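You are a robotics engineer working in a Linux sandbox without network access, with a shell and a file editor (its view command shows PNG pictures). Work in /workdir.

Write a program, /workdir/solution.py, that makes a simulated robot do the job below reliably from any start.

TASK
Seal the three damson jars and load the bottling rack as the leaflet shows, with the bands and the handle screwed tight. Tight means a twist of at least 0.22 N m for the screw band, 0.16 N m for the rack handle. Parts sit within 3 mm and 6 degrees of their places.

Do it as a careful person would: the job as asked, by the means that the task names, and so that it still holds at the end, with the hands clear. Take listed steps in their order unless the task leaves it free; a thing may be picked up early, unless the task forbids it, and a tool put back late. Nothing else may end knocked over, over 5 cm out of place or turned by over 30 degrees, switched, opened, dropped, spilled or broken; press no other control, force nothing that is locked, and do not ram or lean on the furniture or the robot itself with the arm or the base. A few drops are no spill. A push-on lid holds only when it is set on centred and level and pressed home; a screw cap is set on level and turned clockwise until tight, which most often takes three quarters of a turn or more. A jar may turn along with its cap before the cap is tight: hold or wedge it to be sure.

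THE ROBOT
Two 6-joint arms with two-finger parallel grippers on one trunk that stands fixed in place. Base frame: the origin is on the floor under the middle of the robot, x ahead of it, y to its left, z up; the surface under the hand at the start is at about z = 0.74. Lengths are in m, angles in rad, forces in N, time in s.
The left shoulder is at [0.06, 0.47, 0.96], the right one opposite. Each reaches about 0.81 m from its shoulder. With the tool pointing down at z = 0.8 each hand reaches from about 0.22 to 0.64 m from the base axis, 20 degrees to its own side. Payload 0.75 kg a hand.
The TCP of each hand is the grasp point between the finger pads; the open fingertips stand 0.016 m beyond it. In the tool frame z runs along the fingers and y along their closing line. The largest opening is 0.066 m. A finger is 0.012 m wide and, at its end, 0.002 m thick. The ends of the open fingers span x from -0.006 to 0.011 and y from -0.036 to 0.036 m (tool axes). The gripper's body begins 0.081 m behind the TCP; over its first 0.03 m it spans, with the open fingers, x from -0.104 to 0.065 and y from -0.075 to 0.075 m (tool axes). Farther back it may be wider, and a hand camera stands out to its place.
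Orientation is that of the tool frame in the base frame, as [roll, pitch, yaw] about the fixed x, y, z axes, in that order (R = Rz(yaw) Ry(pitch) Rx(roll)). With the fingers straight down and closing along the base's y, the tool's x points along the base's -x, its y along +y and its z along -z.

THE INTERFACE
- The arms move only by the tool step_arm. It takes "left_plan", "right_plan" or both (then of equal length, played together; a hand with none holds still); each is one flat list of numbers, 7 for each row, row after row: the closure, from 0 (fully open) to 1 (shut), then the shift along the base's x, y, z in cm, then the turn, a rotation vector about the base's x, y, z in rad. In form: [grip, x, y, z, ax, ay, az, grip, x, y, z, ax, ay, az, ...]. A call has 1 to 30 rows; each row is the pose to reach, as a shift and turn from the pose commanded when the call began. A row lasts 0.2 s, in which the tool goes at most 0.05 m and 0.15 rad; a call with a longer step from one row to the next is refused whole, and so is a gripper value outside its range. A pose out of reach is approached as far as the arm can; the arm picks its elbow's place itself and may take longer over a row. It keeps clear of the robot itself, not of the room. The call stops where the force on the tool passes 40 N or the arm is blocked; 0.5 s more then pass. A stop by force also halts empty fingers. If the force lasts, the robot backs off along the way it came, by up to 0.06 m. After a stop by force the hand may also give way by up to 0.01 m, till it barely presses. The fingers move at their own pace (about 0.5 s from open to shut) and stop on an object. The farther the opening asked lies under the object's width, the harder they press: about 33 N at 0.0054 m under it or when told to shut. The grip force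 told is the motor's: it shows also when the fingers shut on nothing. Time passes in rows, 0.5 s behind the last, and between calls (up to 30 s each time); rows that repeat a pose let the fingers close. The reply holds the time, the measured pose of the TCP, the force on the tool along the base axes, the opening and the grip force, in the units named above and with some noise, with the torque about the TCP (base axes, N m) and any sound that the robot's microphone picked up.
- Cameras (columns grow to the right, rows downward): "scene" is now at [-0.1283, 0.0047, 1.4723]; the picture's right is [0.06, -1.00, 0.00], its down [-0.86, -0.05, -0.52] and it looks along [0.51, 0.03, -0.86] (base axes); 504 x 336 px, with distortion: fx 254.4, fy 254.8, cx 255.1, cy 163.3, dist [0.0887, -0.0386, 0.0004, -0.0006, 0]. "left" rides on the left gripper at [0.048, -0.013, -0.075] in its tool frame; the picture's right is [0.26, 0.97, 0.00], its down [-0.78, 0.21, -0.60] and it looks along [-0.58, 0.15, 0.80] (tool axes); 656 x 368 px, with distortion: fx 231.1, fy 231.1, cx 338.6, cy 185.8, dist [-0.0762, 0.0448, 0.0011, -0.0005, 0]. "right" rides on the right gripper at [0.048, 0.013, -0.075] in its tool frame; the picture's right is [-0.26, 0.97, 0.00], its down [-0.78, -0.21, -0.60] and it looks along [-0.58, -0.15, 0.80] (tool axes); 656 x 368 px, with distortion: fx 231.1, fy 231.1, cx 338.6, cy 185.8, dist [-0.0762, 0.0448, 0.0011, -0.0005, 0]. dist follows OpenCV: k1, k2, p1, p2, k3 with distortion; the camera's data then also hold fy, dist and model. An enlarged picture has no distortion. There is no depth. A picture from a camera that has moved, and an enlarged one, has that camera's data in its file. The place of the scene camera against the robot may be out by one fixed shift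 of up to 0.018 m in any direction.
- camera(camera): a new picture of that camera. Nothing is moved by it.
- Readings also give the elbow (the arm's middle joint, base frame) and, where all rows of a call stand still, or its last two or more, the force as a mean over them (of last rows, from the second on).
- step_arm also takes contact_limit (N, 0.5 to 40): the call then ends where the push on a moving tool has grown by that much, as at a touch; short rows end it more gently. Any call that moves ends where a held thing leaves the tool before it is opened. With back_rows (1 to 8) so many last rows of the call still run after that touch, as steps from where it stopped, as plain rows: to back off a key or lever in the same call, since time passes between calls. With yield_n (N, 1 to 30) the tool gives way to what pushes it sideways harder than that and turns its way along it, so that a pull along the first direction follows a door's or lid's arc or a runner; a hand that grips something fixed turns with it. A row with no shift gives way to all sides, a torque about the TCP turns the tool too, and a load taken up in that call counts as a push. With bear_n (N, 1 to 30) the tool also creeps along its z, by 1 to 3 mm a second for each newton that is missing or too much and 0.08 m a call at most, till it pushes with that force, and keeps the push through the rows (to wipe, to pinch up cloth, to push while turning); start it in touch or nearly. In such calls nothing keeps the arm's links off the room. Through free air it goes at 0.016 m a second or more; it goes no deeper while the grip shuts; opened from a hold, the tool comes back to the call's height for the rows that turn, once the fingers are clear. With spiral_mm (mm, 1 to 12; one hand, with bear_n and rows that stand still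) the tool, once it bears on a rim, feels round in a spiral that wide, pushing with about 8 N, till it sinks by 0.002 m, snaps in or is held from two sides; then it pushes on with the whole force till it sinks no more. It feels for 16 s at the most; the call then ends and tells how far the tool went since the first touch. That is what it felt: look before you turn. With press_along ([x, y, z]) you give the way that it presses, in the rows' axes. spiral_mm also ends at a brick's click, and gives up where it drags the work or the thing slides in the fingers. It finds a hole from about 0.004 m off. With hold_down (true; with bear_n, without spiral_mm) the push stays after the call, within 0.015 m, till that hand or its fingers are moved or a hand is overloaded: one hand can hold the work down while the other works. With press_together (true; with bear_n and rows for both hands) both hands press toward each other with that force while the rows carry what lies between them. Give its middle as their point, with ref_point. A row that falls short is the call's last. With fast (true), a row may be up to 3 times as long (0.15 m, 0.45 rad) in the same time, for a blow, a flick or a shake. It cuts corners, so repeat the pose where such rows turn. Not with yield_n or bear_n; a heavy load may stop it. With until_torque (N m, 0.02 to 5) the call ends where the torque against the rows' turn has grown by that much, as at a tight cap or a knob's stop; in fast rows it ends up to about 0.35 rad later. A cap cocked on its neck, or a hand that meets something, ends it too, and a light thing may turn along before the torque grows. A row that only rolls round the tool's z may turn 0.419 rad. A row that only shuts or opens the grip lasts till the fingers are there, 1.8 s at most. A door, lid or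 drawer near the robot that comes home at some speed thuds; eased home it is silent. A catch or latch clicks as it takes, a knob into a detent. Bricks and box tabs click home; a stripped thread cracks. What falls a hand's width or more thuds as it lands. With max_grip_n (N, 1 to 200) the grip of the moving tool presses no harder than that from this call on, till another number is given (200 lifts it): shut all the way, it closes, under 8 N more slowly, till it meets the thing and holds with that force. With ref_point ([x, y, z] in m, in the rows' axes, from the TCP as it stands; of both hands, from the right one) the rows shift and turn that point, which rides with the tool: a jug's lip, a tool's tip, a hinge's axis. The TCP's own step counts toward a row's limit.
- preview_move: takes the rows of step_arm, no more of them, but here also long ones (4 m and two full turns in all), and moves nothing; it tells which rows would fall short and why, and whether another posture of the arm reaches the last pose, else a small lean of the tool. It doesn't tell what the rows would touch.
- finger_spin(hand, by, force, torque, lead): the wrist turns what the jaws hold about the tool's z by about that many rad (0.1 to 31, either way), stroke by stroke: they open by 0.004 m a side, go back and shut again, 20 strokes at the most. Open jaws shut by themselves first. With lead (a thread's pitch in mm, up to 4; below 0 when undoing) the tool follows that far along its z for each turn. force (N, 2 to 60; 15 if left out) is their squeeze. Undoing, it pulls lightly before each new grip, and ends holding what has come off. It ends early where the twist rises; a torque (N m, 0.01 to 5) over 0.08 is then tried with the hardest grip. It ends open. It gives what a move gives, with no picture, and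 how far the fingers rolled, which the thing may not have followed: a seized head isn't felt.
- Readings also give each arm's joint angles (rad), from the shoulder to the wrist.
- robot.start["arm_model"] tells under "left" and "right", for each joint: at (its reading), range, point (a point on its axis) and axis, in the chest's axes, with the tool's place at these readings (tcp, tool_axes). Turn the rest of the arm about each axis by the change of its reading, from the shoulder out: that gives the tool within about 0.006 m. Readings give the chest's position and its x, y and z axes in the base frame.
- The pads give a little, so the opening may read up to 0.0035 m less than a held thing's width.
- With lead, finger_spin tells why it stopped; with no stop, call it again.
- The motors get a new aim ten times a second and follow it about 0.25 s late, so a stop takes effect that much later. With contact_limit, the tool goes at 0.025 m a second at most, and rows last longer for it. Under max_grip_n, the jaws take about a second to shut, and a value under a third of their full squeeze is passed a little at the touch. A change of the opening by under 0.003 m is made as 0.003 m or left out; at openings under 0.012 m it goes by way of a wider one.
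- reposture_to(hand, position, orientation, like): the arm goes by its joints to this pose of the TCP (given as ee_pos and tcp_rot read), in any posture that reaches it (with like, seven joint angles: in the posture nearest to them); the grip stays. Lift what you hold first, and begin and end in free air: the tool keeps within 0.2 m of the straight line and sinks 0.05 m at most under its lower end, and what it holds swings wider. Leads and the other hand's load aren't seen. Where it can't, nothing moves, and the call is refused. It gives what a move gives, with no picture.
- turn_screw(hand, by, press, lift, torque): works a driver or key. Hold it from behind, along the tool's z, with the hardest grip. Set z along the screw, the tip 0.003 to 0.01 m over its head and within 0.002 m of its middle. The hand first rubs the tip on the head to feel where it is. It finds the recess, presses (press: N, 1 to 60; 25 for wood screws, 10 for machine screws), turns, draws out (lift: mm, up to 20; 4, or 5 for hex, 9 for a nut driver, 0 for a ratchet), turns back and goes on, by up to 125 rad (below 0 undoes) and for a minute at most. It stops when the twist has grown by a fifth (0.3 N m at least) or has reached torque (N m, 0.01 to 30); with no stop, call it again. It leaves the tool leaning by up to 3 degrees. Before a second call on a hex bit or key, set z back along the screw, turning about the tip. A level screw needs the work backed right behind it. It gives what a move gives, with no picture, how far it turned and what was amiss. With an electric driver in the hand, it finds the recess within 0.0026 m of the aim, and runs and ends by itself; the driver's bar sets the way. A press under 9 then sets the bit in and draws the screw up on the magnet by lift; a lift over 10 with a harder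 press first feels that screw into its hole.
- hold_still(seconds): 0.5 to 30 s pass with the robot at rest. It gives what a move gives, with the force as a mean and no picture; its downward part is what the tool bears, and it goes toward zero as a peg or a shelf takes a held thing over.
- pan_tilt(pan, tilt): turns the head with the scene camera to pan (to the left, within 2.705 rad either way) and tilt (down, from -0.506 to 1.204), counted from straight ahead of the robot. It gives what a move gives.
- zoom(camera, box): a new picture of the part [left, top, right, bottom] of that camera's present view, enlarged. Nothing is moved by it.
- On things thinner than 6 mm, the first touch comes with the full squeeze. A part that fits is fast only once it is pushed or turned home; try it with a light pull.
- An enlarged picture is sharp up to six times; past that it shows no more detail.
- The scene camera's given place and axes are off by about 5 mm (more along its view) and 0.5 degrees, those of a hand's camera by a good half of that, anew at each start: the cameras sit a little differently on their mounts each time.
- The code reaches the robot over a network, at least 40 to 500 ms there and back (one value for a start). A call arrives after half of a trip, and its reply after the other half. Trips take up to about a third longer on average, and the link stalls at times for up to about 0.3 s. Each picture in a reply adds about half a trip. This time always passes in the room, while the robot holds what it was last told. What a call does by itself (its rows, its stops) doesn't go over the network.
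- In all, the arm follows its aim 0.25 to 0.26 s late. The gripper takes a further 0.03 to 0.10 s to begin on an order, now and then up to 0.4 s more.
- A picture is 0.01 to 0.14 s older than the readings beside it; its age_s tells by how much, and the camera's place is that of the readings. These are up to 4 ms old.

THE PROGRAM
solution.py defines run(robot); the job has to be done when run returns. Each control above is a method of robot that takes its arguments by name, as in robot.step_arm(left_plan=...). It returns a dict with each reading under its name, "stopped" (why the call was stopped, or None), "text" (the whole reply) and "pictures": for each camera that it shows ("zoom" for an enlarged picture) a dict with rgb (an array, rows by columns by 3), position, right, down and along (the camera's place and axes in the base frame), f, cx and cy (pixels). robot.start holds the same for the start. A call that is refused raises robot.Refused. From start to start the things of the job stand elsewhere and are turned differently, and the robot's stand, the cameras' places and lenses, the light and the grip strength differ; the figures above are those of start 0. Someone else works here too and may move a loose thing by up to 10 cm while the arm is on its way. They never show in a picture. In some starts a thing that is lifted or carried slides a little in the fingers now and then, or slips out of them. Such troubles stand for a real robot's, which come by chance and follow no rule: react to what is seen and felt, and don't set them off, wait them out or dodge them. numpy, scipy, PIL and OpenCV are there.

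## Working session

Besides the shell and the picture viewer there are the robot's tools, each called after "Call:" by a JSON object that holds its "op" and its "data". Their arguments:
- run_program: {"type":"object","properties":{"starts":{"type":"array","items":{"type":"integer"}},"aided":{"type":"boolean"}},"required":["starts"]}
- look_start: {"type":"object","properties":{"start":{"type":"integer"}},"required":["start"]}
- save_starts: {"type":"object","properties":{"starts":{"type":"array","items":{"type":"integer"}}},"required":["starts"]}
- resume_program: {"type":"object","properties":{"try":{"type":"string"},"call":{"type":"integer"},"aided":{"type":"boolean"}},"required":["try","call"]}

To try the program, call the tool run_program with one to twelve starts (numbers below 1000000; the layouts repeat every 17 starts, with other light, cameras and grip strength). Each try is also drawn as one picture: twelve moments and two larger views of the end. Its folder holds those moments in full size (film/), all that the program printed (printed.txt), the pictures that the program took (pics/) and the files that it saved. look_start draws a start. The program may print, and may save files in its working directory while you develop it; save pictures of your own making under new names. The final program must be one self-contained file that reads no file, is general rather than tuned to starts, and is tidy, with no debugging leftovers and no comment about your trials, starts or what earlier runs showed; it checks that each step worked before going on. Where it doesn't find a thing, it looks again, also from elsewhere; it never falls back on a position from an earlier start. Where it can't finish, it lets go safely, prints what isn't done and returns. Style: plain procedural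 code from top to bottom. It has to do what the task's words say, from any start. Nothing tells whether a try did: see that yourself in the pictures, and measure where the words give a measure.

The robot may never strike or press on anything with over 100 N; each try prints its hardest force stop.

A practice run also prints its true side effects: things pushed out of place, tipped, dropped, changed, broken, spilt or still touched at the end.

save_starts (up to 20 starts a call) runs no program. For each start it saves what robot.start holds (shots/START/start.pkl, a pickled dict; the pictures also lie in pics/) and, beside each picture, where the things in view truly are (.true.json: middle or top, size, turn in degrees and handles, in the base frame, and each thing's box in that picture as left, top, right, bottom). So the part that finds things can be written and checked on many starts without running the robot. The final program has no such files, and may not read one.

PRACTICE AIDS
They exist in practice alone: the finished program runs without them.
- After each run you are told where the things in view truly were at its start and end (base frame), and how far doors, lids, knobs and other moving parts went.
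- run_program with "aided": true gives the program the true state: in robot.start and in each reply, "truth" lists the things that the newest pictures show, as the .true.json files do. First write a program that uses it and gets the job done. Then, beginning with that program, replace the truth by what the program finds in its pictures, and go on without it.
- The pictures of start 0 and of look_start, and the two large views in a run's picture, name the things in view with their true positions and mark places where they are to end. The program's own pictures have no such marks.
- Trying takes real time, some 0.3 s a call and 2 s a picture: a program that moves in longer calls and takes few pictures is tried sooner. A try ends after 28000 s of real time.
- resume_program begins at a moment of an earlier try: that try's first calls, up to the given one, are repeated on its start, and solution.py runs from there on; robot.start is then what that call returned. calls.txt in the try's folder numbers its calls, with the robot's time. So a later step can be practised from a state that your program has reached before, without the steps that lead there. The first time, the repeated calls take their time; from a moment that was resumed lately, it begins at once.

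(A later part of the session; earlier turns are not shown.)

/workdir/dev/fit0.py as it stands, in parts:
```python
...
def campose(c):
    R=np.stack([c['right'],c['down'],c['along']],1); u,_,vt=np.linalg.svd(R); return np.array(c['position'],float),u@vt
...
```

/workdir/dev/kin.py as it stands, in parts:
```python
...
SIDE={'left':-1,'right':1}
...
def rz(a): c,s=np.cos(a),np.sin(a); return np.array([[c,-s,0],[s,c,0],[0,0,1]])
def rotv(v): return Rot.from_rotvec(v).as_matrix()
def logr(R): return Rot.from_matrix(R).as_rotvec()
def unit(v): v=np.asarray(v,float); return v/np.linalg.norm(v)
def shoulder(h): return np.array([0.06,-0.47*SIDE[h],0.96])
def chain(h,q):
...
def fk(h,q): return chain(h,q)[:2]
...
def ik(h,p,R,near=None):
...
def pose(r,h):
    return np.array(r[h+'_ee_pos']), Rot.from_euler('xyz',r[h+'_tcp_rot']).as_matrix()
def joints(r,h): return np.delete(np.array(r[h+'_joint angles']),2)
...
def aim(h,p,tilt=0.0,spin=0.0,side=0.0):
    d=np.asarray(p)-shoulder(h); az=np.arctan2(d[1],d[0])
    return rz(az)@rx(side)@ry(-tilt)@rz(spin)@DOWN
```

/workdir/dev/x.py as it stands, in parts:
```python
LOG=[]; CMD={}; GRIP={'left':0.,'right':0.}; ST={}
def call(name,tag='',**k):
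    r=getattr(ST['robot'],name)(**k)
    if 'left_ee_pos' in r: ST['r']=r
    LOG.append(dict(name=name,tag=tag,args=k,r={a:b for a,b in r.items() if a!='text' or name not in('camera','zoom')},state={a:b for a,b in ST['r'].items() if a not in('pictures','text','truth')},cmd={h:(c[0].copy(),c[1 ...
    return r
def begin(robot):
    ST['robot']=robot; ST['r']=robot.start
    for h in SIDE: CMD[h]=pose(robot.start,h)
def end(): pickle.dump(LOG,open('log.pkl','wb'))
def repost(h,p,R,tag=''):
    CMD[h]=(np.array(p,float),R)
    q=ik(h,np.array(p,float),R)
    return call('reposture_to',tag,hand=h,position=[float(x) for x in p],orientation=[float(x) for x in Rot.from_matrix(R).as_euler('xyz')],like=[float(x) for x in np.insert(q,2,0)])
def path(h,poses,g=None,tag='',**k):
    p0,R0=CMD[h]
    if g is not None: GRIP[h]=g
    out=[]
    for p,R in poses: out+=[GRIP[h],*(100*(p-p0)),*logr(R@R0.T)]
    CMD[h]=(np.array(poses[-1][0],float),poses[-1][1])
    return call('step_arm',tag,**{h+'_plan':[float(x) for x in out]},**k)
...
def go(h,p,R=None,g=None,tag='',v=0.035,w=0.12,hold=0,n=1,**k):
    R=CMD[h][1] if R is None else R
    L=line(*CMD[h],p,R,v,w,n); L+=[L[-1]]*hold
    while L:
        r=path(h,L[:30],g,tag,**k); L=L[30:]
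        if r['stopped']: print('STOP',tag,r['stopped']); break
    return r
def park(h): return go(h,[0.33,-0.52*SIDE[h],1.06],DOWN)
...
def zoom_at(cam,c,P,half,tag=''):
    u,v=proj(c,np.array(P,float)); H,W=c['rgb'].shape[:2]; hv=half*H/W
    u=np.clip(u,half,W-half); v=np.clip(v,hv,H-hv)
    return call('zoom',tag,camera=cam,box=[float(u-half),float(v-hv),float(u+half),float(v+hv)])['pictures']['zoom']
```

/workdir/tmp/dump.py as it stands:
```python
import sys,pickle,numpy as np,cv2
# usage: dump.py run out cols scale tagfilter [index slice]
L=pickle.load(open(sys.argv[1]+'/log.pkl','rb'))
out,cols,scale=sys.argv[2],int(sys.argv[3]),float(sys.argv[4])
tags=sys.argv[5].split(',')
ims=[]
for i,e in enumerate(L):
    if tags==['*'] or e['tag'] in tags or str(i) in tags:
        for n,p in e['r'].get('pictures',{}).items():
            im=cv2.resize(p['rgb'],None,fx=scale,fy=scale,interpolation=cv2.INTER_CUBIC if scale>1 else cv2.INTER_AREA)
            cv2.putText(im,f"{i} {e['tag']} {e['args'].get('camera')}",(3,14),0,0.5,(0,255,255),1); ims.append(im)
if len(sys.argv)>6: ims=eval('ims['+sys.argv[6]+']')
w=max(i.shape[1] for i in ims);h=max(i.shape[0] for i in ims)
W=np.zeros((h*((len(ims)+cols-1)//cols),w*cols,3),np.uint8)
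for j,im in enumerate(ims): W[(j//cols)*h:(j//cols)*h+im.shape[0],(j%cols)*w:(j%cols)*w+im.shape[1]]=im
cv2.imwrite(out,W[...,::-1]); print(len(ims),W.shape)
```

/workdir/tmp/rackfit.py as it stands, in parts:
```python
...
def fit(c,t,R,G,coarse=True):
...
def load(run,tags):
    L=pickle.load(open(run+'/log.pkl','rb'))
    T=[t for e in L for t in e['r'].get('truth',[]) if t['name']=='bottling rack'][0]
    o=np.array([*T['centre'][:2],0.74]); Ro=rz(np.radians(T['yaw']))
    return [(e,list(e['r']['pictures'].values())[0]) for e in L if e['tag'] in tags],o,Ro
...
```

View /workdir/tmp/a.png

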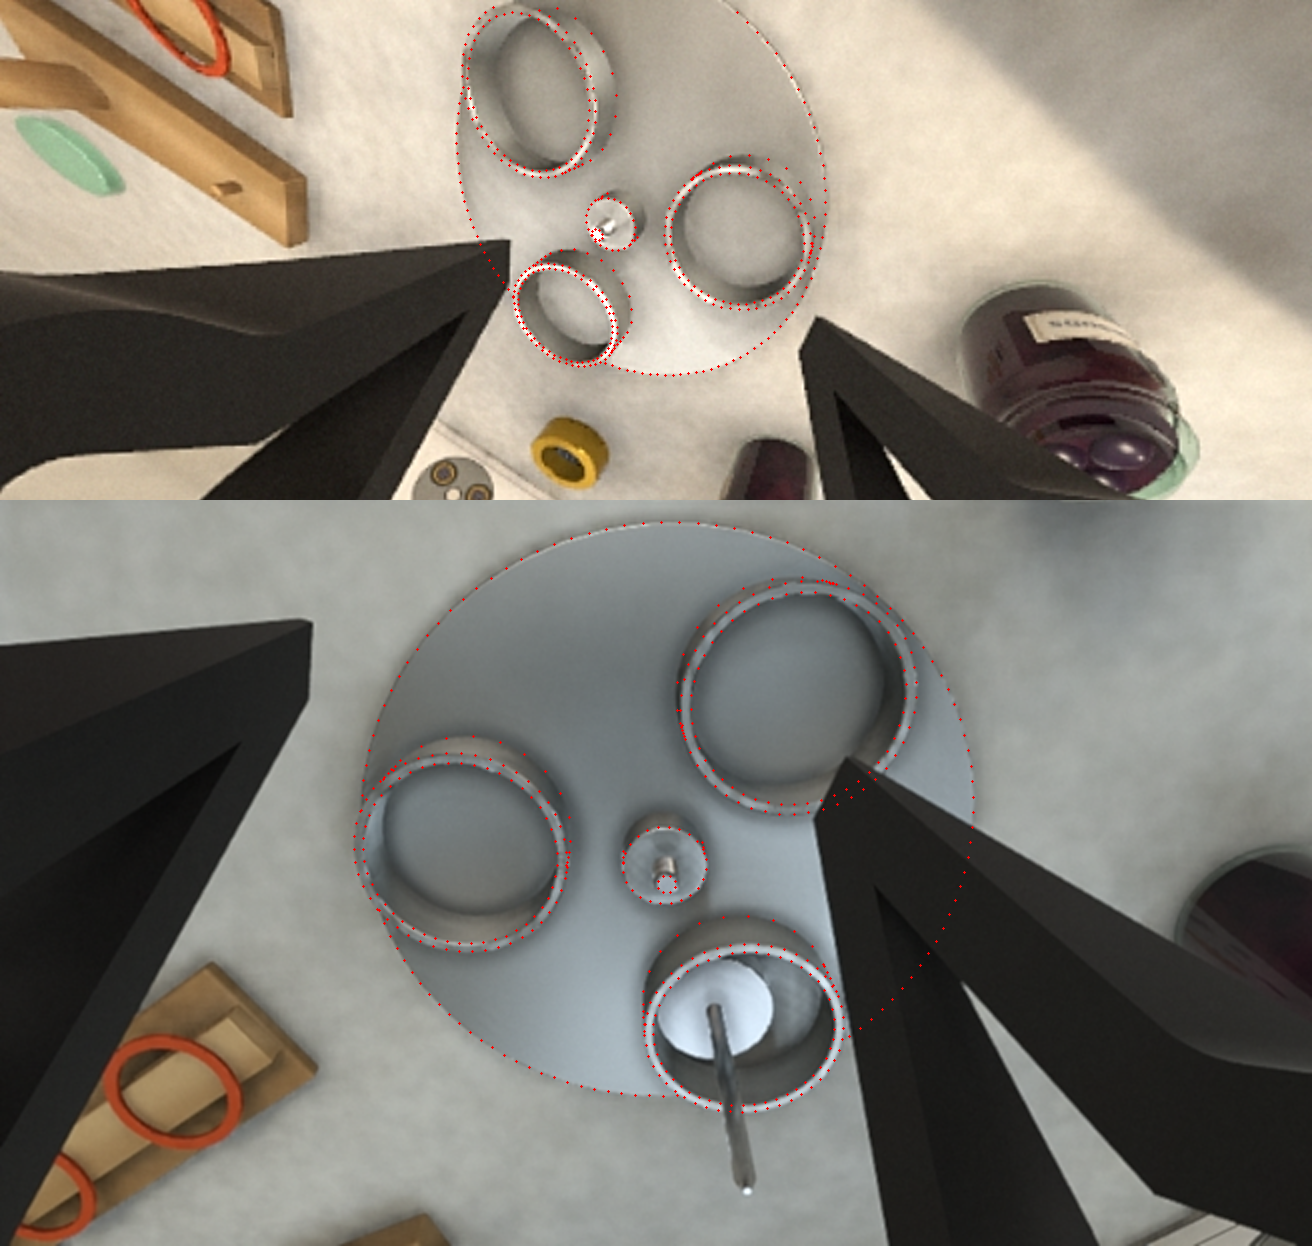

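```bash
cd /workdir; cat > tmp/an2.py <<'E'
import sys; sys.path.insert(0,'/workdir/tmp')
from rackfit import *
G=dict(pc=0.0662,ro=0.0344,ri=0.0313,h=0.026,hub=0.0138,hz=0.02,th=0.004,st=0.003)
out={}
for run in ['runs/006_start0','runs/006_start25']:
    V,o,Ro=load(run,['cal']); D=[]
    for e,c in V:
        t,R=campose(c); r=fit(c,Ro.T@(t-o),Ro.T@R,G); h=e['args']['camera']
        D.append(dict(h=h,t=t,R=R,tt=o+Ro@r[0],Rt=Ro@r[1],sc=r[-1],state=e['state'],cmd=e['cmd'][h]))
    out[run]=D
pickle.dump(out,open('tmp/cal.pkl','wb'))
E
OMP_NUM_THREADS=1 python3 tmp/an2.py; cat > tmp/an3.py <<'E'
import sys; sys.path.insert(0,'/workdir/dev')
from fit0 import *
np.set_printoptions(precision=1,suppress=True,linewidth=200)
out=pickle.load(open('tmp/cal.pkl','rb'))
for run,D in out.items():
  for h in SIDE:
    print(run,h)
    for i,d in enumerate([d for d in D if d['h']==h][:14]):
        p,R=pose(d['state'],h); q=ik(h,p,R,joints(d['state'],h))
        tc=R.T@(d['t']-p); Rc=R.T@d['R']
        Rt=d['Rt']@Rc.T; pt=d['tt']-Rt@tc
        qt=ik(h,pt,Rt,q)
        print(f"{d['sc']:.2f}",np.round(q*100).astype(int),'dp',(pt-p)*1000,'dR',np.degrees(logr(Rt@R.T)),'dq',(qt-q)*1000)
  break
E
python3 tmp/an3.py
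```

```text
runs/006_start0 left
0.80 [101  26 182  -4  72 127] dp [ 1.6  6.  -0.4] dR [-0.5  2.8  3.9] dq [-22.6  -2.7   0.4  44.3  21.9  25. ]
0.84 [100  25 184  -4  69 125] dp [ 1.3  5.9 -0.5] dR [-0.5  2.8  4. ] dq [-21.4  -2.8   0.8  42.5  21.5  29.2]
0.85 [120  37 174 -48  81 177] dp [ 2.8  7.9 -1.3] dR [-1.   1.9  4.4] dq [-19.6  -7.7   9.3  32.8   7.3  40.5]
0.73 [ 89  19 196   3  61 -65] dp [ 6.2  5.  -0.2] dR [-1.   2.7  4.1] dq [-31.8   6.3 -12.   50.2  21.7  13.4]
0.72 [ 94  25 187 -11  65 -93] dp [7.5 4.  1.6] dR [-0.8  2.8  4.1] dq [-31.    9.3 -27.2  52.3  35.9  11.3]
0.76 [ 98  27 195  -4  43 116] dp [ 2.4  5.5 -1.9] dR [-0.8  2.9  3.8] dq [-21.1   0.5   0.1  55.9  17.1  12.4]
0.77 [101  28 197  -8  43 123] dp [ 2.4  6.  -1.9] dR [-0.7  2.8  4.1] dq [-20.9  -0.6   1.9  52.3  15.9  18.6]
0.76 [  95   52  135   -9  116 -123] dp [7.3 2.  1.8] dR [-0.4  2.4  3.8] dq [-26.7  23.2 -49.1  37.1  47.3  26. ]
0.80 [102  17 211 -12  35 127] dp [ 3.1  6.5 -3. ] dR [-1.   2.9  4. ] dq [-24.8   0.    6.1  69.1   6.8  -0.2]
0.67 [  81   47  158   23   87 -152] dp [6.8 0.9 1.7] dR [-0.5  3.   3.5] dq [-24.5  20.6 -40.4  36.1  45.2  30.4]
0.77 [ 95  69 105  -1 146  36] dp [3.2 7.1 1.8] dR [-0.1  1.8  3.4] dq [-24.3  -3.1   0.5  29.3  19.8  31.5]
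0.79 [ 95  73  96   0 151  36] dp [2.9 8.1 1.5] dR [-0.3  1.8  3.4] dq [-25.3 -10.3  14.6  31.2   9.4  31. ]
0.73 [ 85  78 102  13 140 -88] dp [5.1 3.1 1.8] dR [0.1 2.  3.5] dq [-21.4  17.8 -36.1  27.6  37.4  39.2]
0.78 [ 95  44 153   0 103  21] dp [4.2 7.  0.6] dR [-0.5  2.4  3.8] dq [-29.9  -0.4  -2.6  39.7  20.9  21.3]
runs/006_start0 right
0.79 [100  72 109   0 128  27] dp [ 3.6  4.2 -0.7] dR [ 0.1 -0.5  2.2] dq [  0.4  18.3 -31.1  -5.5   6.7 -37.2]
0.81 [ 99  68 122   0 119  27] dp [ 4.   3.5 -1.1] dR [ 0.3 -0.3  2.4] dq [ -2.8  15.4 -24.    0.5   1.8 -44.8]
0.75 [ 99  72 108   1 126   2] dp [ 2.9  4.4 -0.7] dR [ 0.2 -0.5  2.2] dq [  0.7  17.7 -29.6  -2.    5.5 -37.6]
0.75 [100  51 158   1  75  33] dp [ 3.6  3.3 -0.1] dR [ 0.1 -1.   2.4] dq [ -2.5   8.7 -12.3   0.2  -7.8 -46.3]
0.74 [ 84  51 145  38  97  70] dp [ 5.   1.  -0.7] dR [ 0.  -1.2  2.1] dq [ -4.2  12.2 -19.2  -7.1   4.8 -39.2]
0.75 [  95   68  111    1  123 -119] dp [-2.1  4.5 -0.2] dR [-0.2 -0.5  2.2] dq [ 10.    8.9 -15.3  -6.3   4.8 -27.9]
0.74 [  93   63  122    1  119 -122] dp [-1.   4.2 -0.4] dR [-0.1 -0.3  2.6] dq [  6.7   9.8 -16.   -1.5   5.1 -37.8]
0.75 [106  48 163 -13  70  78] dp [ 4.   2.7 -0.3] dR [-0.2 -1.2  2.4] dq [ -2.6   7.8  -9.   -8.5 -10.5 -40.7]
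0.75 [101  87  79   0 149  61] dp [ 5.5  3.3 -1.6] dR [ 0.1 -0.3  2.2] dq [ -4.   30.9 -53.3  -3.4  18.3 -41.8]
0.79 [114  41 175 -43  67  22] dp [1.1 5.1 0.9] dR [-0.4 -0.6  2.4] dq [  1.1   8.4 -15.6   3.5  -2.8 -46.3]
0.72 [101  34 179  -1  63  23] dp [3.2 3.5 1.4] dR [-0.1 -1.1  2.4] dq [ -2.2   7.2 -14.5   2.3  -1.7 -48.4]
0.79 [ 99  34 171   0  69  21] dp [3.6 3.4 0.7] dR [ 0.1 -1.   2.3] dq [ -4.    8.7 -13.5   7.1  -5.7 -52.1]
0.76 [ 85  61 118  20 127 -49] dp [ 2.2  5.2 -0.4] dR [ 0.2 -0.7  2.3] dq [  4.2  19.1 -32.4  -3.3   9.3 -33.4]
0.77 [101  88  80   0 145  51] dp [ 5.2  3.2 -1.8] dR [ 0.2 -0.3  2.3] dq [ -4.3  26.3 -44.1  -0.9  11.7 -44. ]
```

```bash
cd /workdir; cat > tmp/an4.py <<'E'
import sys; sys.path.insert(0,'/workdir/dev')
from fit0 import *
from scipy.optimize import least_squares
np.set_printoptions(precision=1,suppress=True,linewidth=200)
out=pickle.load(open('tmp/cal.pkl','rb'))
def grav(h,q):
    p,R,ax,pt=chain(h,q); e=pt[2]; w=pt[3]
    M=[(0.8,(pt[1]+e)/2,2),(0.7,(e+w)/2,4),(0.9,w+0.4*(p-w),6)]
    t=np.zeros(6)
    for m,c,n in M:
        t[:n]+=(np.cross(c-pt[:n],[0,0,-9.81*m])*ax[:n]).sum(1)
    return t
for run,D in out.items():
  for h in SIDE:
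    S=[]
    for d in D:
        if d['h']!=h or d['sc']<0.55: continue
        p,R=pose(d['state'],h); q=ik(h,p,R,joints(d['state'],h)); qc=ik(h,*d['cmd'],q)
        S.append((q,R.T@(d['t']-p),R.T@d['R'],d['tt'],d['Rt'],grav(h,q),q-qc))
    print(run,h,len(S),'mount',np.mean([s[1] for s in S],0)*1000,np.std([s[1] for s in S],0)*1000)
    for name,idx in [('tool',range(6)),('tool+off',range(12)),('+grav',range(15)),('+err',range(21)),('+base',list(range(15))+list(range(21,27))),('off+grav',range(6,15))]:
        idx=list(idx)
        def f(y):
            x=np.zeros(27); x[idx]=y*1e-3; r=[]
            for q,tc,Rc,tt,Rt,g,er in S:
                dq=x[6:12].copy(); dq[[1,2,4]]+=x[12:15]*g[[1,2,4]]; dq+=x[15:21]*np.clip((er-[0,0.023,0.008,0,0,0])/[.003,.02,.01,.003,.006,.005],-1,1)
                p,R=fk(h,q+dq); p=p+R@x[:3]; R=R@rotv(x[3:6])
                B=rotv(x[24:27]); p=B@(p-shoulder(h))+shoulder(h)+x[21:24]; R=B@R
                tm=p+R@tc; Rm=R@Rc; X=np.array([0.38,0,0.76])
                r.append(np.r_[1000*(Rm.T@(X-tm)-Rt.T@(X-tt)),logr(Rt@Rm.T)*200])
            return np.r_[np.ravel(r),y*0.01]
        s=least_squares(f,np.zeros(len(idx))); r=s.fun[:6*len(S)].reshape(-1,6)
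        print('  ',name,'mm',np.round(r[:,:3].std(0),2).tolist(),'mrad',r[:,3:].std(0)*5,'x',s.x)
E
OMP_NUM_THREADS=1 python3 tmp/an4.py
```

```text
runs/006_start0 left 28 mount [ 48.6 -13.4 -75. ] [0.9 0.4 0.2]
   tool mm [2.46, 2.31, 2.84] mrad [14.8  8.2  8.7] x [  0.7   6.2  -0.7   9.7  11.6 -73.4]
   tool+off mm [0.69, 0.68, 0.46] mrad [3.6 3.5 1.6] x [  0.9   4.3  -0.9   3.6   2.1 -22.2 -14.9   7.6 -15.1  28.   25.3  22.2]
   +grav mm [0.62, 0.58, 0.51] mrad [3.6 3.5 1.6] x [  1.    4.2  -0.4   3.4   2.1 -21.8 -15.3   5.5   3.9  28.7  27.2  21.8   0.2  -5.8  -1.8]
   +err mm [0.57, 0.64, 0.47] mrad [3.6 3.3 1.7] x [  1.    4.2  -0.2   3.5   2.3 -21.5 -15.6   4.1   2.3  29.   27.7  21.5   0.4  -5.4  -1.5   0.1   0.3  -0.2   1.3   0.5   0.4]
   +base mm [0.21, 0.25, 0.33] mrad [2.3 2.3 1.7] x [  1.2   3.7   0.5  -0.8  -0.7 -24.2  -6.  -23.6   1.   20.5  24.7  24.2   0.6  -1.1   1.2   3.7  -0.9  -0.4   5.   19.8   6. ]
   off+grav mm [0.91, 1.45, 1.16] mrad [3.6 2.9 1.9] x [-19.6   2.7  11.   30.2  25.7  39.8   0.1  -6.1  -3.6]
runs/006_start0 right 28 mount [ 48.6  12.8 -74.5] [0.2 0.3 0.2]
   tool mm [0.99, 0.4, 0.62] mrad [3.7 2.6 2.3] x [ -4.9  -0.    1.2  -0.5  -6.8 -42.3]
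   tool+off mm [0.17, 0.28, 0.42] mrad [2.2 2.2 1.6] x [ -4.    0.1   0.   -3.8  -3.6 -19.2   1.2   3.   -1.2  -5.3  -6.  -19.2]
   +grav mm [0.19, 0.29, 0.39] mrad [2.  2.2 1.6] x [ -4.1   0.1   0.1  -3.9  -3.4 -19.1   1.2  -0.9   7.   -5.4  -5.8 -19.1   0.5  -2.2  -2.9]
   +err mm [0.19, 0.29, 0.4] mrad [2.1 2.2 1.6] x [ -4.1   0.1   0.1  -3.9  -3.4 -19.2   0.6  -0.9   3.5  -5.4  -5.9 -19.2   0.5  -2.2  -2.9  -0.6   0.    3.5   0.   -0.1   0.1]
   +base mm [0.17, 0.28, 0.38] mrad [1.6 2.3 1.6] x [ -3.9   0.2  -0.3  -3.9  -3.9 -16.6   3.2 -17.9  12.8  -4.7  -4.2 -16.6   1.1  -2.1  -5.4   3.3  -0.1  -2.   -5.3   1.5   3.2]
   off+grav mm [1.91, 0.67, 0.72] mrad [3.3 3.3 2.3] x [  0.9   4.7 -23.5  -2.5  -5.1 -40.5   0.7   2.5  16.5]
runs/006_start25 left 28 mount [ 48.3 -12.2 -75.1] [0.6 0.4 0.3]
   tool mm [3.33, 2.45, 1.62] mrad [10.3  6.6  7.6] x [  1.3  -3.5   0.2  -7.4 -12.3  23.8]
   tool+off mm [0.52, 0.41, 0.28] mrad [2.6 2.1 2.6] x [  2.4  -1.    0.3   1.3  -6.6  -2.2  13.7   2.   -3.8 -25.3  -6.7   2.2]
   +grav mm [0.47, 0.35, 0.29] mrad [2.6 2.2 2.5] x [  2.4  -1.    0.6   1.1  -6.6  -1.9  13.5  -0.   10.3 -24.7  -5.4   2.    0.2  -4.2  -1.2]
   +err mm [0.48, 0.3, 0.28] mrad [2.5 2.  2.1] x [  2.4  -1.1   0.9   1.   -6.6  -1.7  14.   -0.9  11.1 -25.1  -5.    1.7   0.2  -4.4  -0.5   0.9  -0.3   0.1   1.8   0.3   0.7]
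   +base mm [0.37, 0.26, 0.25] mrad [2.  1.7 2.6] x [  2.5  -1.3   1.4  -0.9  -8.   -2.2   6.8 -27.3  15.  -28.3  -5.4   2.2   0.7  -3.5   0.1   1.1  -1.2  -0.2  11.8  14.1  -6.8]
   off+grav mm [0.8, 0.69, 0.55] mrad [4.3 4.4 3.4] x [ 15.2   4.    5.  -25.2 -10.5   5.5  -0.7  -0.4 -13.2]
runs/006_start25 right 28 mount [ 48.   13.1 -74.4] [0.3 0.4 0.3]
   tool mm [3.16, 2.0, 1.35] mrad [ 7.5 11.9  4.2] x [ -1.1   6.6  -3.4   0.2 -26.8   4. ]
   tool+off mm [0.49, 0.52, 0.3] mrad [2.5 2.7 2.2] x [  0.5   4.3  -2.2   0.9  -4.3   3.8   4.8 -12.3  19.8   2.6 -34.9   3.8]
   +grav mm [0.43, 0.29, 0.26] mrad [2.9 2.6 2.2] x [  0.4   4.4  -2.1   0.7  -3.9   3.7   4.6 -19.8  20.4   2.6 -35.    3.7   0.9   0.   -1.2]
   +err mm [0.42, 0.29, 0.24] mrad [2.7 2.5 2.1] x [  0.4   4.4  -1.6   1.   -3.8   3.6   4.4 -22.2  19.8   2.9 -34.1   3.6   1.1   0.3  -2.1  -0.2   0.4   0.7   0.2   1.2   0.6]
   +base mm [0.22, 0.26, 0.25] mrad [2.1 2.5 2.2] x [  0.2   4.   -1.7   1.   -4.   -1.9  -3.5   8.    4.9   1.  -36.6  -1.9  -0.4   0.    1.7  -7.4   0.2   3.9   3.    1.9  -3.5]
   off+grav mm [0.92, 1.28, 1.3] mrad [3.2 3.2 2.2] x [ 12.  -30.7  28.8   1.3 -38.4  14.1   1.4  -0.7  16.8]
```

```bash
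cd /workdir
cat > tmp/jar.py <<'E'
import sys; sys.path.insert(0,'/workdir/dev')
from fit0 import *
L=pickle.load(open('runs/007_start20/log.pkl','rb'))
ims=[]
for i,(x0,y0,x1,y1) in [(8,(140,60,420,300)),(18,(220,50,480,273))]:
    c=L[i]['r']['pictures']['zoom']; im=c['rgb'][y0:y1,x0:x1].astype(np.float32)/255
    im=cv2.resize((im**0.6*255).astype(np.uint8),None,fx=3.5,fy=3.5,interpolation=cv2.INTER_CUBIC); ims.append(im[:780])
    print({k:v for k,v in c.items() if k!='rgb'})
cv2.imwrite('tmp/a.png',np.hstack(ims)[...,::-1])
E
python3 tmp/jar.py
```

```text
{'position': array([0.3355, 0.5155, 0.897 ]), 'right': array([-0.259 ,  0.9468, -0.1907]), 'down': array([-0.0367,  0.1876,  0.9816]), 'along': array([ 0.9651,  0.2613, -0.0139]), 'f': 816.9, 'cx': 313.9, 'cy': 496.8, 'age_s': 0.048}
{'position': array([0.4341, 0.5341, 1.0159]), 'right': array([-0.3855,  0.922 , -0.0371]), 'down': array([0.7485, 0.336 , 0.5717]), 'along': array([ 0.5395,  0.1926, -0.8196]), 'f': 827.3, 'cx': 371.6, 'cy': 265.0, 'age_s': 0.034}
```

View /workdir/tmp/a.png

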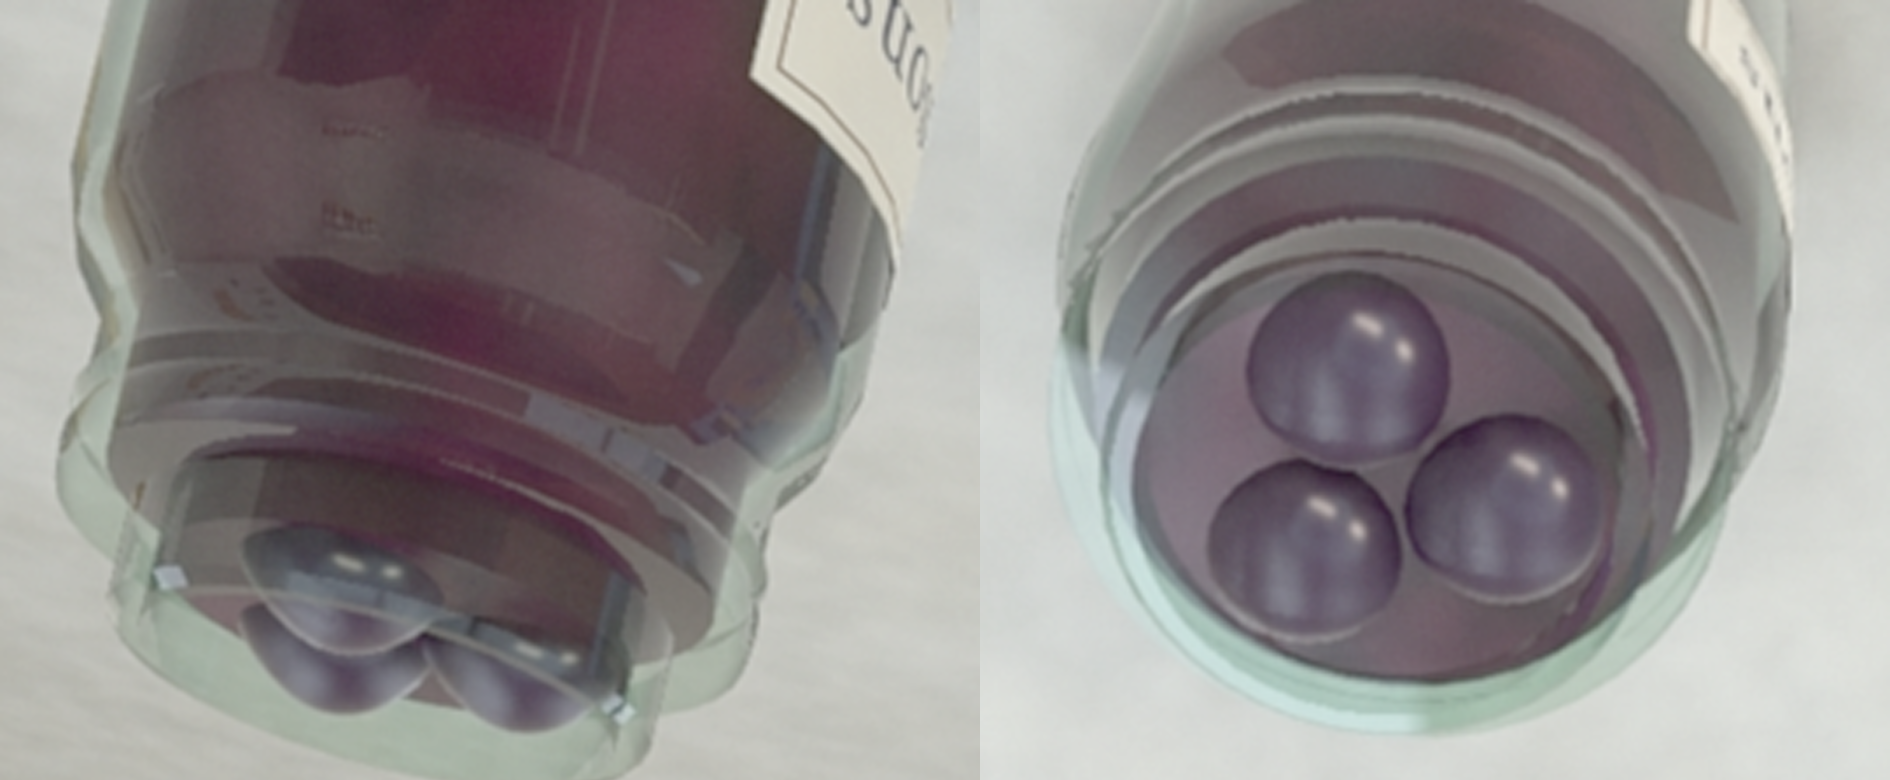

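```bash
cd /workdir; cat > tmp/an5.py <<'E'
import sys; sys.path.insert(0,'/workdir/dev')
from fit0 import *
np.set_printoptions(precision=2,suppress=True,linewidth=200)
L=pickle.load(open('runs/007_start20/log.pkl','rb'))
std=set(L[0]['r'])
for i,e in enumerate(L):
    if e['name']=='step_arm':
        h='left' if 'left_plan' in e['args'] else 'right'; p,R=pose(e['r'],h); ex={k:v for k,v in e['r'].items() if k not in std and 'mean' not in k and 'allow' not in k}
        d=np.linalg.norm(p-e['cmd'][h][0])
        if ex or d>0.03: print(i,h,(p-e['cmd'][h][0])*1000,logr(R@e['cmd'][h][1].T),joints(e['r'],h),ex)
E
python3 tmp/an5.py | cut -c1-420 | head -20
```

```text
5 left [-43.63  -8.72  49.1 ] [-0.04  0.42 -0.07] [-0.23 -0.33  2.48  0.84  0.11 -0.92] {'left hand out of reach, approached as far as the arm can': "row 9 (row 9: the arm can't take that pose from this posture; short by 0.013 m and 0.087 rad)"}
6 left [-43.43  -7.72  48.09] [-0.05  0.42 -0.07] [-0.23 -0.04  2.61  2.89  0.36 -3.  ] {}
9 left [-45.93  -7.72  33.5 ] [-0.06  0.45 -0.06] [-0.23 -0.3   2.5   1.09  0.1  -1.17] {}
10 left [-42.04  -6.51  39.8 ] [-0.05  0.43 -0.06] [-0.23 -0.34  2.51  0.98  0.1  -1.06] {}
11 left [-43.74  -6.41  47.94] [-0.05  0.42 -0.07] [-0.24  0.07  2.66  2.95  0.52 -3.06] {}
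14 left [-46.64  -7.61  34.4 ] [-0.06  0.44 -0.06] [-0.23 -0.34  2.53  1.02  0.1  -1.09] {}
15 left [-46.69  -6.83  43.6 ] [-0.11  0.41 -0.06] [-0.21  0.26  1.51  0.04  1.39 -0.09] {}
16 left [-43.69  -6.33  47.54] [-0.11  0.41 -0.05] [-0.21  0.3   1.57  0.04  1.29 -0.08] {}
19 left [-45.59  -7.03  29.6 ] [-0.12  0.44 -0.06] [-0.21  0.3   1.51  0.04  1.4  -0.08] {}
20 left [-45.16  -6.32  42.7 ] [-0.14  0.41 -0.04] [-0.2   0.8   0.71  0.04  2.16 -0.05] {}
21 left [-43.66  -6.52  45.97] [-0.14  0.41 -0.04] [-0.2   0.8   0.81  0.04  2.05 -0.05] {}
24 left [-44.56  -6.62  41.4 ] [-0.13  0.41 -0.04] [-0.2   0.81  0.7   0.04  2.17 -0.05] {}
25 left [-41.94  -5.6   39.9 ] [-0.1   0.44 -0.05] [-0.16 -0.08  1.98  0.04  1.4  -0.09] {}
26 left [-43.44  -6.4   48.81] [-0.09  0.41 -0.06] [-0.16  0.08  2.2   0.04  0.98 -0.1 ] {}
29 left [-46.14  -8.    34.8 ] [-0.1   0.44 -0.06] [-0.16 -0.09  2.    0.04  1.38 -0.09] {}
30 left [-45.47  -8.13  44.6 ] [-0.12  0.41 -0.04] [-0.15  0.2   1.69  0.04  1.77 -0.07] {}
31 left [-44.27  -7.63  48.26] [-0.12  0.41 -0.04] [-0.15  0.39  1.84  0.04  1.43 -0.07] {}
34 left [-45.47  -8.03  33.5 ] [-0.12  0.44 -0.04] [-0.15  0.24  1.69  0.04  1.77 -0.07] {}
35 left [-46.88  -4.48  43.  ] [ 0.26  0.35 -0.06] [ 0.76  0.53  1.09  0.04  1.46 -0.  ] {}
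36 left [-44.88  -5.78  46.83] [ 0.26  0.34 -0.06] [ 0.76  0.59  1.28  0.04  1.19 -0.02] {}
```

```bash
cd /workdir
cat > tmp/an6.py <<'E'
import sys; sys.path.insert(0,'/workdir/dev')
from kin import *
np.set_printoptions(precision=1,suppress=True,linewidth=200)
def grav(h,q):
    p,R,ax,pt=chain(h,q); e=pt[2]; w=pt[3]
    M=[(0.8,(pt[1]+e)/2,2),(0.7,(e+w)/2,4),(0.9,w+0.4*(p-w),6)]
    t=np.zeros(6)
    for m,c,n in M:
        t[:n]+=(np.cross(c-pt[:n],[0,0,-9.81*m])*ax[:n]).sum(1)
    return t
for run in ['runs/006_start0','runs/006_start25']:
  L=pickle.load(open(run+'/log.pkl','rb'))
  for h in SIDE:
    D=[];pq=None;cr=[]
    for e in L:
        if 'left_ee_pos' not in e['r']: continue
        qc=ik(h,*e['cmd'][h]); q=ik(h,*pose(e['r'],h))
        if pq is not None:
            if h+'_plan' in e['args']: D.append((q-pq,qc-pc,q-qc,grav(h,q),e['tag']))
            if e['name']=='hold_still' and e['state'][h+'_ee_pos'][2]<1.02: cr.append((q-pq)*1000)
        pq,pc=q,qc
    print(run,h,'creep',np.abs(cr).mean(0))
    for j in range(6):
        s=''
        for sg in(1,-1):
            S=[(d[2][j]*1000,d[3][j],d[4]=='big') for d in D if sg*d[0][j]>0.002 and sg*d[1][j]>0 and d[4]!='grip' and (d[4]!='' )]
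            S=np.array(S,float); A=np.c_[np.ones(len(S)),S[:,1]] if j in(1,2,3,4) else np.ones((len(S),1))
            x=np.linalg.lstsq(A,S[:,0],rcond=None)[0]; r=S[:,0]-A@x; b=S[:,2]>0
            s+=f" dir{sg} {x} g={S[:,1].mean():.1f} big {r[b].mean():.1f}+-{r[b].std():.1f} small {r[~b].mean():.1f}+-{r[~b].std():.1f} |"
        print('  ',j,s)
E
python3 tmp/an6.py 2>/dev/null
```

```text
runs/006_start0 left creep [1.1 1.4 2.7 3.7 2.1 5.7]
   0  dir1 [-2.5] g=0.0 big 0.3+-1.9 small -0.1+-1.7 | dir-1 [2.5] g=0.0 big -0.8+-3.0 small 0.2+-1.2 |
   1  dir1 [-12.8   2. ] g=7.7 big 0.7+-3.0 small -0.4+-2.5 | dir-1 [16.7  4.1] g=7.2 big -0.1+-4.0 small 0.1+-2.2 |
   2  dir1 [-24.    6.5] g=3.5 big 0.8+-8.5 small -0.3+-4.5 | dir-1 [34.6 -4.7] g=3.6 big -1.3+-6.2 small 0.3+-5.1 |
   3  dir1 [ 0.  77.3] g=-0.0 big 0.9+-6.6 small -2.5+-1.8 | dir-1 [-0.4 17.4] g=0.0 big 1.0+-3.8 small -1.5+-1.9 |
   4  dir1 [-5.  15.2] g=0.0 big -1.3+-6.5 small 0.3+-3.0 | dir-1 [ 4.2 18.1] g=0.1 big -3.1+-7.8 small 1.0+-2.8 |
   5  dir1 [-3.3] g=0.0 big -2.1+-5.3 small 1.0+-3.4 | dir-1 [6.2] g=0.0 big 0.1+-4.2 small -0.0+-1.4 |
```

```bash
cd /workdir; cat > dev/t3.py <<'E'
QC={}
def jrows(seq,g=0,tag='',**k):
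    a={}
    for h,qs in seq.items():
        p0,R0=fk(h,QC[h]); out=[]
        for q in qs:
            p,R=fk(h,q); out+=[g,*(100*(p-p0)),*logr(R@R0.T)]
        a[h+'_plan']=[float(x) for x in out]; QC[h]=qs[-1].copy(); CMD[h]=fk(h,QC[h])
    r=call('step_arm',tag,**a,**k); LOG[-1]['qc']={h:QC[h].copy() for h in QC}
    return r
def run(robot):
    begin(robot); rng=np.random.default_rng(2)
    park('left'); park('right')
    call('pan_tilt',pan=0.08,tilt=0.9)
    c=call('camera','scene',camera='scene')['pictures']['scene']
    P=np.array([0.3,-0.05,1.0]); d=unit(P-c['position'])
    for k,(z,y) in enumerate([((0,1,0),None),((0,1,0),'r')]):
        z=unit(np.array(z)-d*(d@z)); a=d if y is None else np.cross(z,d)
        R=np.stack([np.cross(a,z),a,z],1)
        q=ik('right',P,R)
        if abs(q[5])>2.5: R=R@rz(np.pi)
        repost('right',P,R); call('hold_still',seconds=1.0)
        zoom_at('scene',c,P-0.09*z,60,'grip'); zoom_at('scene',c,P-0.02*z,42,'grip')
    for h in SIDE:
        p=shoulder(h)+[0.42,0.22*SIDE[h],-0.06]; R=aim(h,p); repost(h,p,R); QC[h]=ik(h,p,R)
    for h in SIDE:
        for g in (0,0.5,1):
            go(h,CMD[h][0],g=g,hold=2); call('zoom','tips',camera=h,box=[228,90,438,208])
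        go(h,CMD[h][0],g=0)
    W=np.array([3,20,10,3,6,5])*1e-3; S=np.array([1,1,-1,1,1,1])
    sg=1
    for rep in range(3):
      for size,n in [(0,1),(4,1),(10,1),(20,1),(20,3),(40,1),(40,3),(40,8),(60,2)]:
        for k in range(2):
            sg=-sg
            for step in range(3):
                seq={}
                for h in SIDE:
                    a=QC[h]+(sg*S*2*W if step==0 else 0); d=sg*S*(size if size else 2)*1e-3*np.array([1,1,1,1,0.3,1])
                    seq[h]=[a+d*(i+1)/n for i in range(n)]+[a+d]*rep
                jrows(seq,tag=f'j {size} {n} {sg} {step} {rep}')
                if rep==0 and step==2: call('hold_still','hold',seconds=1.0)
    end()
E
cat dev/kin.py dev/x.py dev/t3.py > solution.py
```

```text
(no output)
```

Call:
{"op": "run_program", "data": {"starts": [42]}}

```text
start 42: the program ran to its end; ended at 296 s after 208 calls; force stops 0; side effects: none; picture: runs/008_start42/film.png
truly, at the start (base frame, m): bottling rack middle [0.373, -0.029, 0.757], turned -96.0 degrees; damson jar middle [0.578, 0.202, 0.786], turned 71.0 degrees; rubber ring middle [0.509, -0.22, 0.759], turned -90.0 degrees; glass lid middle [0.386, -0.336, 0.745], turned 178.0 degrees; damson jar middle [0.371, 0.208, 0.786], turned -15.0 degrees; rubber ring middle [0.509, -0.305, 0.759], turned -90.0 degrees; glass lid middle [0.284, -0.206, 0.745], turned -162.0 degrees; damson jar middle [0.644, 0.058, 0.786], turned 86.0 degrees; rubber ring middle [0.51, -0.39, 0.759], turned -90.0 degrees; glass lid middle [0.705, -0.368, 0.745], turned -108.0 degrees; bottling thermometer middle [0.382, -0.315, 0.758], turned 20.0 degrees; screw band middle [0.337, 0.332, 0.751], turned 166.0 degrees; screw band middle [0.516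, 0.328, 0.751], turned -114.0 degrees; screw band middle [0.48, 0.23, 0.751], turned -50.0 degrees; rack handle middle [0.535, 0.087, 0.756], turned -109.0 degrees; ring rest middle [0.509, -0.305, 0.749], turned -90.0 degrees
truly, at the end (base frame, m): bottling rack middle [0.373, -0.029, 0.757], turned -96.0 degrees; damson jar middle [0.578, 0.202, 0.786], turned 71.0 degrees; rubber ring middle [0.509, -0.22, 0.759], turned -90.0 degrees; glass lid middle [0.386, -0.336, 0.745], turned 178.0 degrees; damson jar middle [0.371, 0.208, 0.786], turned -15.0 degrees; rubber ring middle [0.509, -0.305, 0.759], turned -90.0 degrees; glass lid middle [0.284, -0.206, 0.745], turned -162.0 degrees; damson jar middle [0.644, 0.058, 0.786], turned 86.0 degrees; rubber ring middle [0.51, -0.39, 0.759], turned -90.0 degrees; glass lid middle [0.705, -0.368, 0.745], turned -108.0 degrees; bottling thermometer middle [0.382, -0.315, 0.758], turned 20.0 degrees; screw band middle [0.337, 0.332, 0.751], turned 166.0 degrees; screw band middle [0.516, 0.328, 0.751], turned -114.0 degrees; screw band middle [0.48, 0.23, 0.751], turned -50.0 degrees; rack handle middle [0.535, 0.087, 0.756], turned -109.0 degrees; ring rest middle [0.509, -0.305, 0.749], turned -90.0 degrees
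```

```bash
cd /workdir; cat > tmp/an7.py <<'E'
import sys; sys.path.insert(0,'/workdir/dev')
from kin import *
np.set_printoptions(precision=1,suppress=True,linewidth=200)
L=pickle.load(open('runs/008_start42/log.pkl','rb'))
S=np.array([1,1,-1,1,1,1]); D={}; cr=[]
for e in L:
    if e['tag'].startswith('j '):
        _,size,n,sg,step,rep=e['tag'].split()
        for h in SIDE:
            q=ik(h,*pose(e['r'],h)); D.setdefault((int(size),int(n),int(rep)),{}).setdefault((h,int(sg)),[]).append((q-e['qc'][h])*1000)
        last=e
    if e['tag']=='hold':
        cr+=[(ik(h,*pose(e['r'],h))-ik(h,*pose(last['r'],h)))*1000 for h in SIDE]
print('creep',np.sqrt(np.mean(np.square(cr),0)))
for k in sorted(D):
    if k[2]==1: continue
    d={a:np.array(b) for a,b in D[k].items()}
    hw=np.mean([(d[h,-1][1:].mean(0)-d[h,1][1:].mean(0))*S/2 for h in SIDE],0); h0=np.mean([(d[h,-1][0]-d[h,1][0])*S/2 for h in SIDE],0)
    c=np.mean([(d[h,-1].mean(0)+d[h,1].mean(0))/2 for h in SIDE],0)
    print(k,'half',hw,'first',h0,'sd',np.sqrt(np.mean([v[1:].var(0,ddof=1) for v in d.values()],0)),'c',c[1:3])
E
python3 tmp/an7.py; python3 tmp/dump.py runs/008_start42 tmp/a.png 2 1.5 grip; python3 tmp/dump.py runs/008_start42 tmp/b.png 2 1 tips [0,2,3,5][0]::2
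```

```text
creep [1.  1.9 3.2 1.6 2.4 1.4]
(0, 1, 0) half [ 2.4 19.4  7.   4.1  3.4  1.7] first [ 2.5 21.   8.9  2.2  5.6  3.6] sd [0.3 0.6 1.1 1.4 1.2 0.3] c [26.1  3.9]
(0, 1, 2) half [ 1.  18.   5.   4.1  2.5  1.6] first [ 1.8 18.6  5.6  2.8  3.2  2.3] sd [1.  1.1 1.3 2.5 0.8 1.3] c [26.4  2.8]
(4, 1, 0) half [ 1.5 21.2 10.3  4.   6.8  1.9] first [ 2.9 23.2 12.3 -0.1  8.   5.5] sd [1.5 0.8 1.3 2.3 1.4 1.7] c [23.5  6. ]
(4, 1, 2) half [ 1.7 20.3  9.2  3.   5.9  1.9] first [ 2.6 18.4  6.6  1.   3.5  2.9] sd [1.5 0.9 1.6 3.5 1.2 1.5] c [27.1  3.1]
(10, 1, 0) half [ 1.3 18.6  6.7  3.8  4.1  2. ] first [ 1.8 20.   8.8  3.3  6.   2. ] sd [2.4 1.8 2.2 5.6 1.3 2.8] c [24.7  4.9]
(10, 1, 2) half [ 0.9 19.3  6.8  1.6  2.2  1.4] first [ 1.7 20.2  8.4  3.   5.5  2. ] sd [1.5 2.7 3.2 2.6 2.8 3.7] c [27.1  2.5]
(20, 1, 0) half [ 2.1 21.2 11.1  4.4  5.8  2.4] first [ 2.1 22.5  9.1  2.5  4.6  4.4] sd [1.4 1.7 4.2 2.9 3.4 2.2] c [23.8  4.4]
(20, 1, 2) half [ 2.1 17.4  4.4  2.5  3.2  3.8] first [ 1.7 21.5 10.9  3.   8.1  4.1] sd [1.4 2.4 3.8 2.9 2.7 2.4] c [26.3  3.9]
(20, 3, 0) half [ 2.2 20.1  8.9  3.6  4.3  2. ] first [ 2.3 17.9  5.1  5.   2.5  5.5] sd [1.3 0.7 1.3 1.7 1.8 1.7] c [23.5  6.5]
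(20, 3, 2) half [ 1.6 18.3  6.   2.4  3.3  3. ] first [ 0.9 19.   8.6  4.5  4.3  2.9] sd [0.8 2.4 3.7 2.7 1.9 1.5] c [25.8  3.5]
(40, 1, 0) half [ 2.  16.8  6.2  6.1  4.1  2.1] first [ 3.3 18.7  6.4  3.   4.6  5.8] sd [1.2 0.9 1.8 1.3 2.9 1.7] c [23.8  4.2]
(40, 1, 2) half [ 0.2 17.5  5.7  3.5  3.9  1.6] first [ 1.5 19.2  7.5  2.   5.8  2.9] sd [1.7 2.1 2.5 3.4 1.6 4. ] c [26.1  1.9]
(40, 3, 0) half [ 2.3 20.2 10.1  2.6  5.9  3. ] first [ 1.7 20.6 11.2  4.8  7.5  2.7] sd [0.9 1.7 4.6 1.4 4.2 1.8] c [23.7  6.5]
(40, 3, 2) half [ 2.3 19.5  9.3  3.3  6.1  2. ] first [ 1.3 20.8 10.1  1.9  5.3  0.5] sd [0.9 1.5 2.7 2.3 2.9 3.3] c [24.7  5. ]
(40, 8, 0) half [ 1.8 20.2  9.9  3.6  5.4  3.1] first [ 1.9 20.   8.2  3.2  3.5  0.9] sd [1.4 2.6 2.8 1.6 2.2 1.3] c [24.3  3.6]
(40, 8, 2) half [ 1.5 18.   5.7  2.5  2.9  0.9] first [ 1.8 19.6  8.6  0.8  4.4  1.9] sd [0.7 1.4 1.2 2.5 1.7 2.9] c [25.   5.1]
(60, 2, 0) half [ 2.5 17.5  8.   3.6  6.1  3. ] first [ 5.5 18.5  5.   1.7  2.8  8.8] sd [1.1 1.7 1.9 2.3 2.8 1.6] c [23.9  5. ]
(60, 2, 2) half [ 1.8 18.4  7.5  2.8  2.8  2.5] first [ 2.4 19.   6.   3.9  4.   3.6] sd [0.9 3.  4.1 1.7 3.4 2. ] c [26.2  2.5]
4 (996, 1512, 3)
3 (746, 1312, 3)
```

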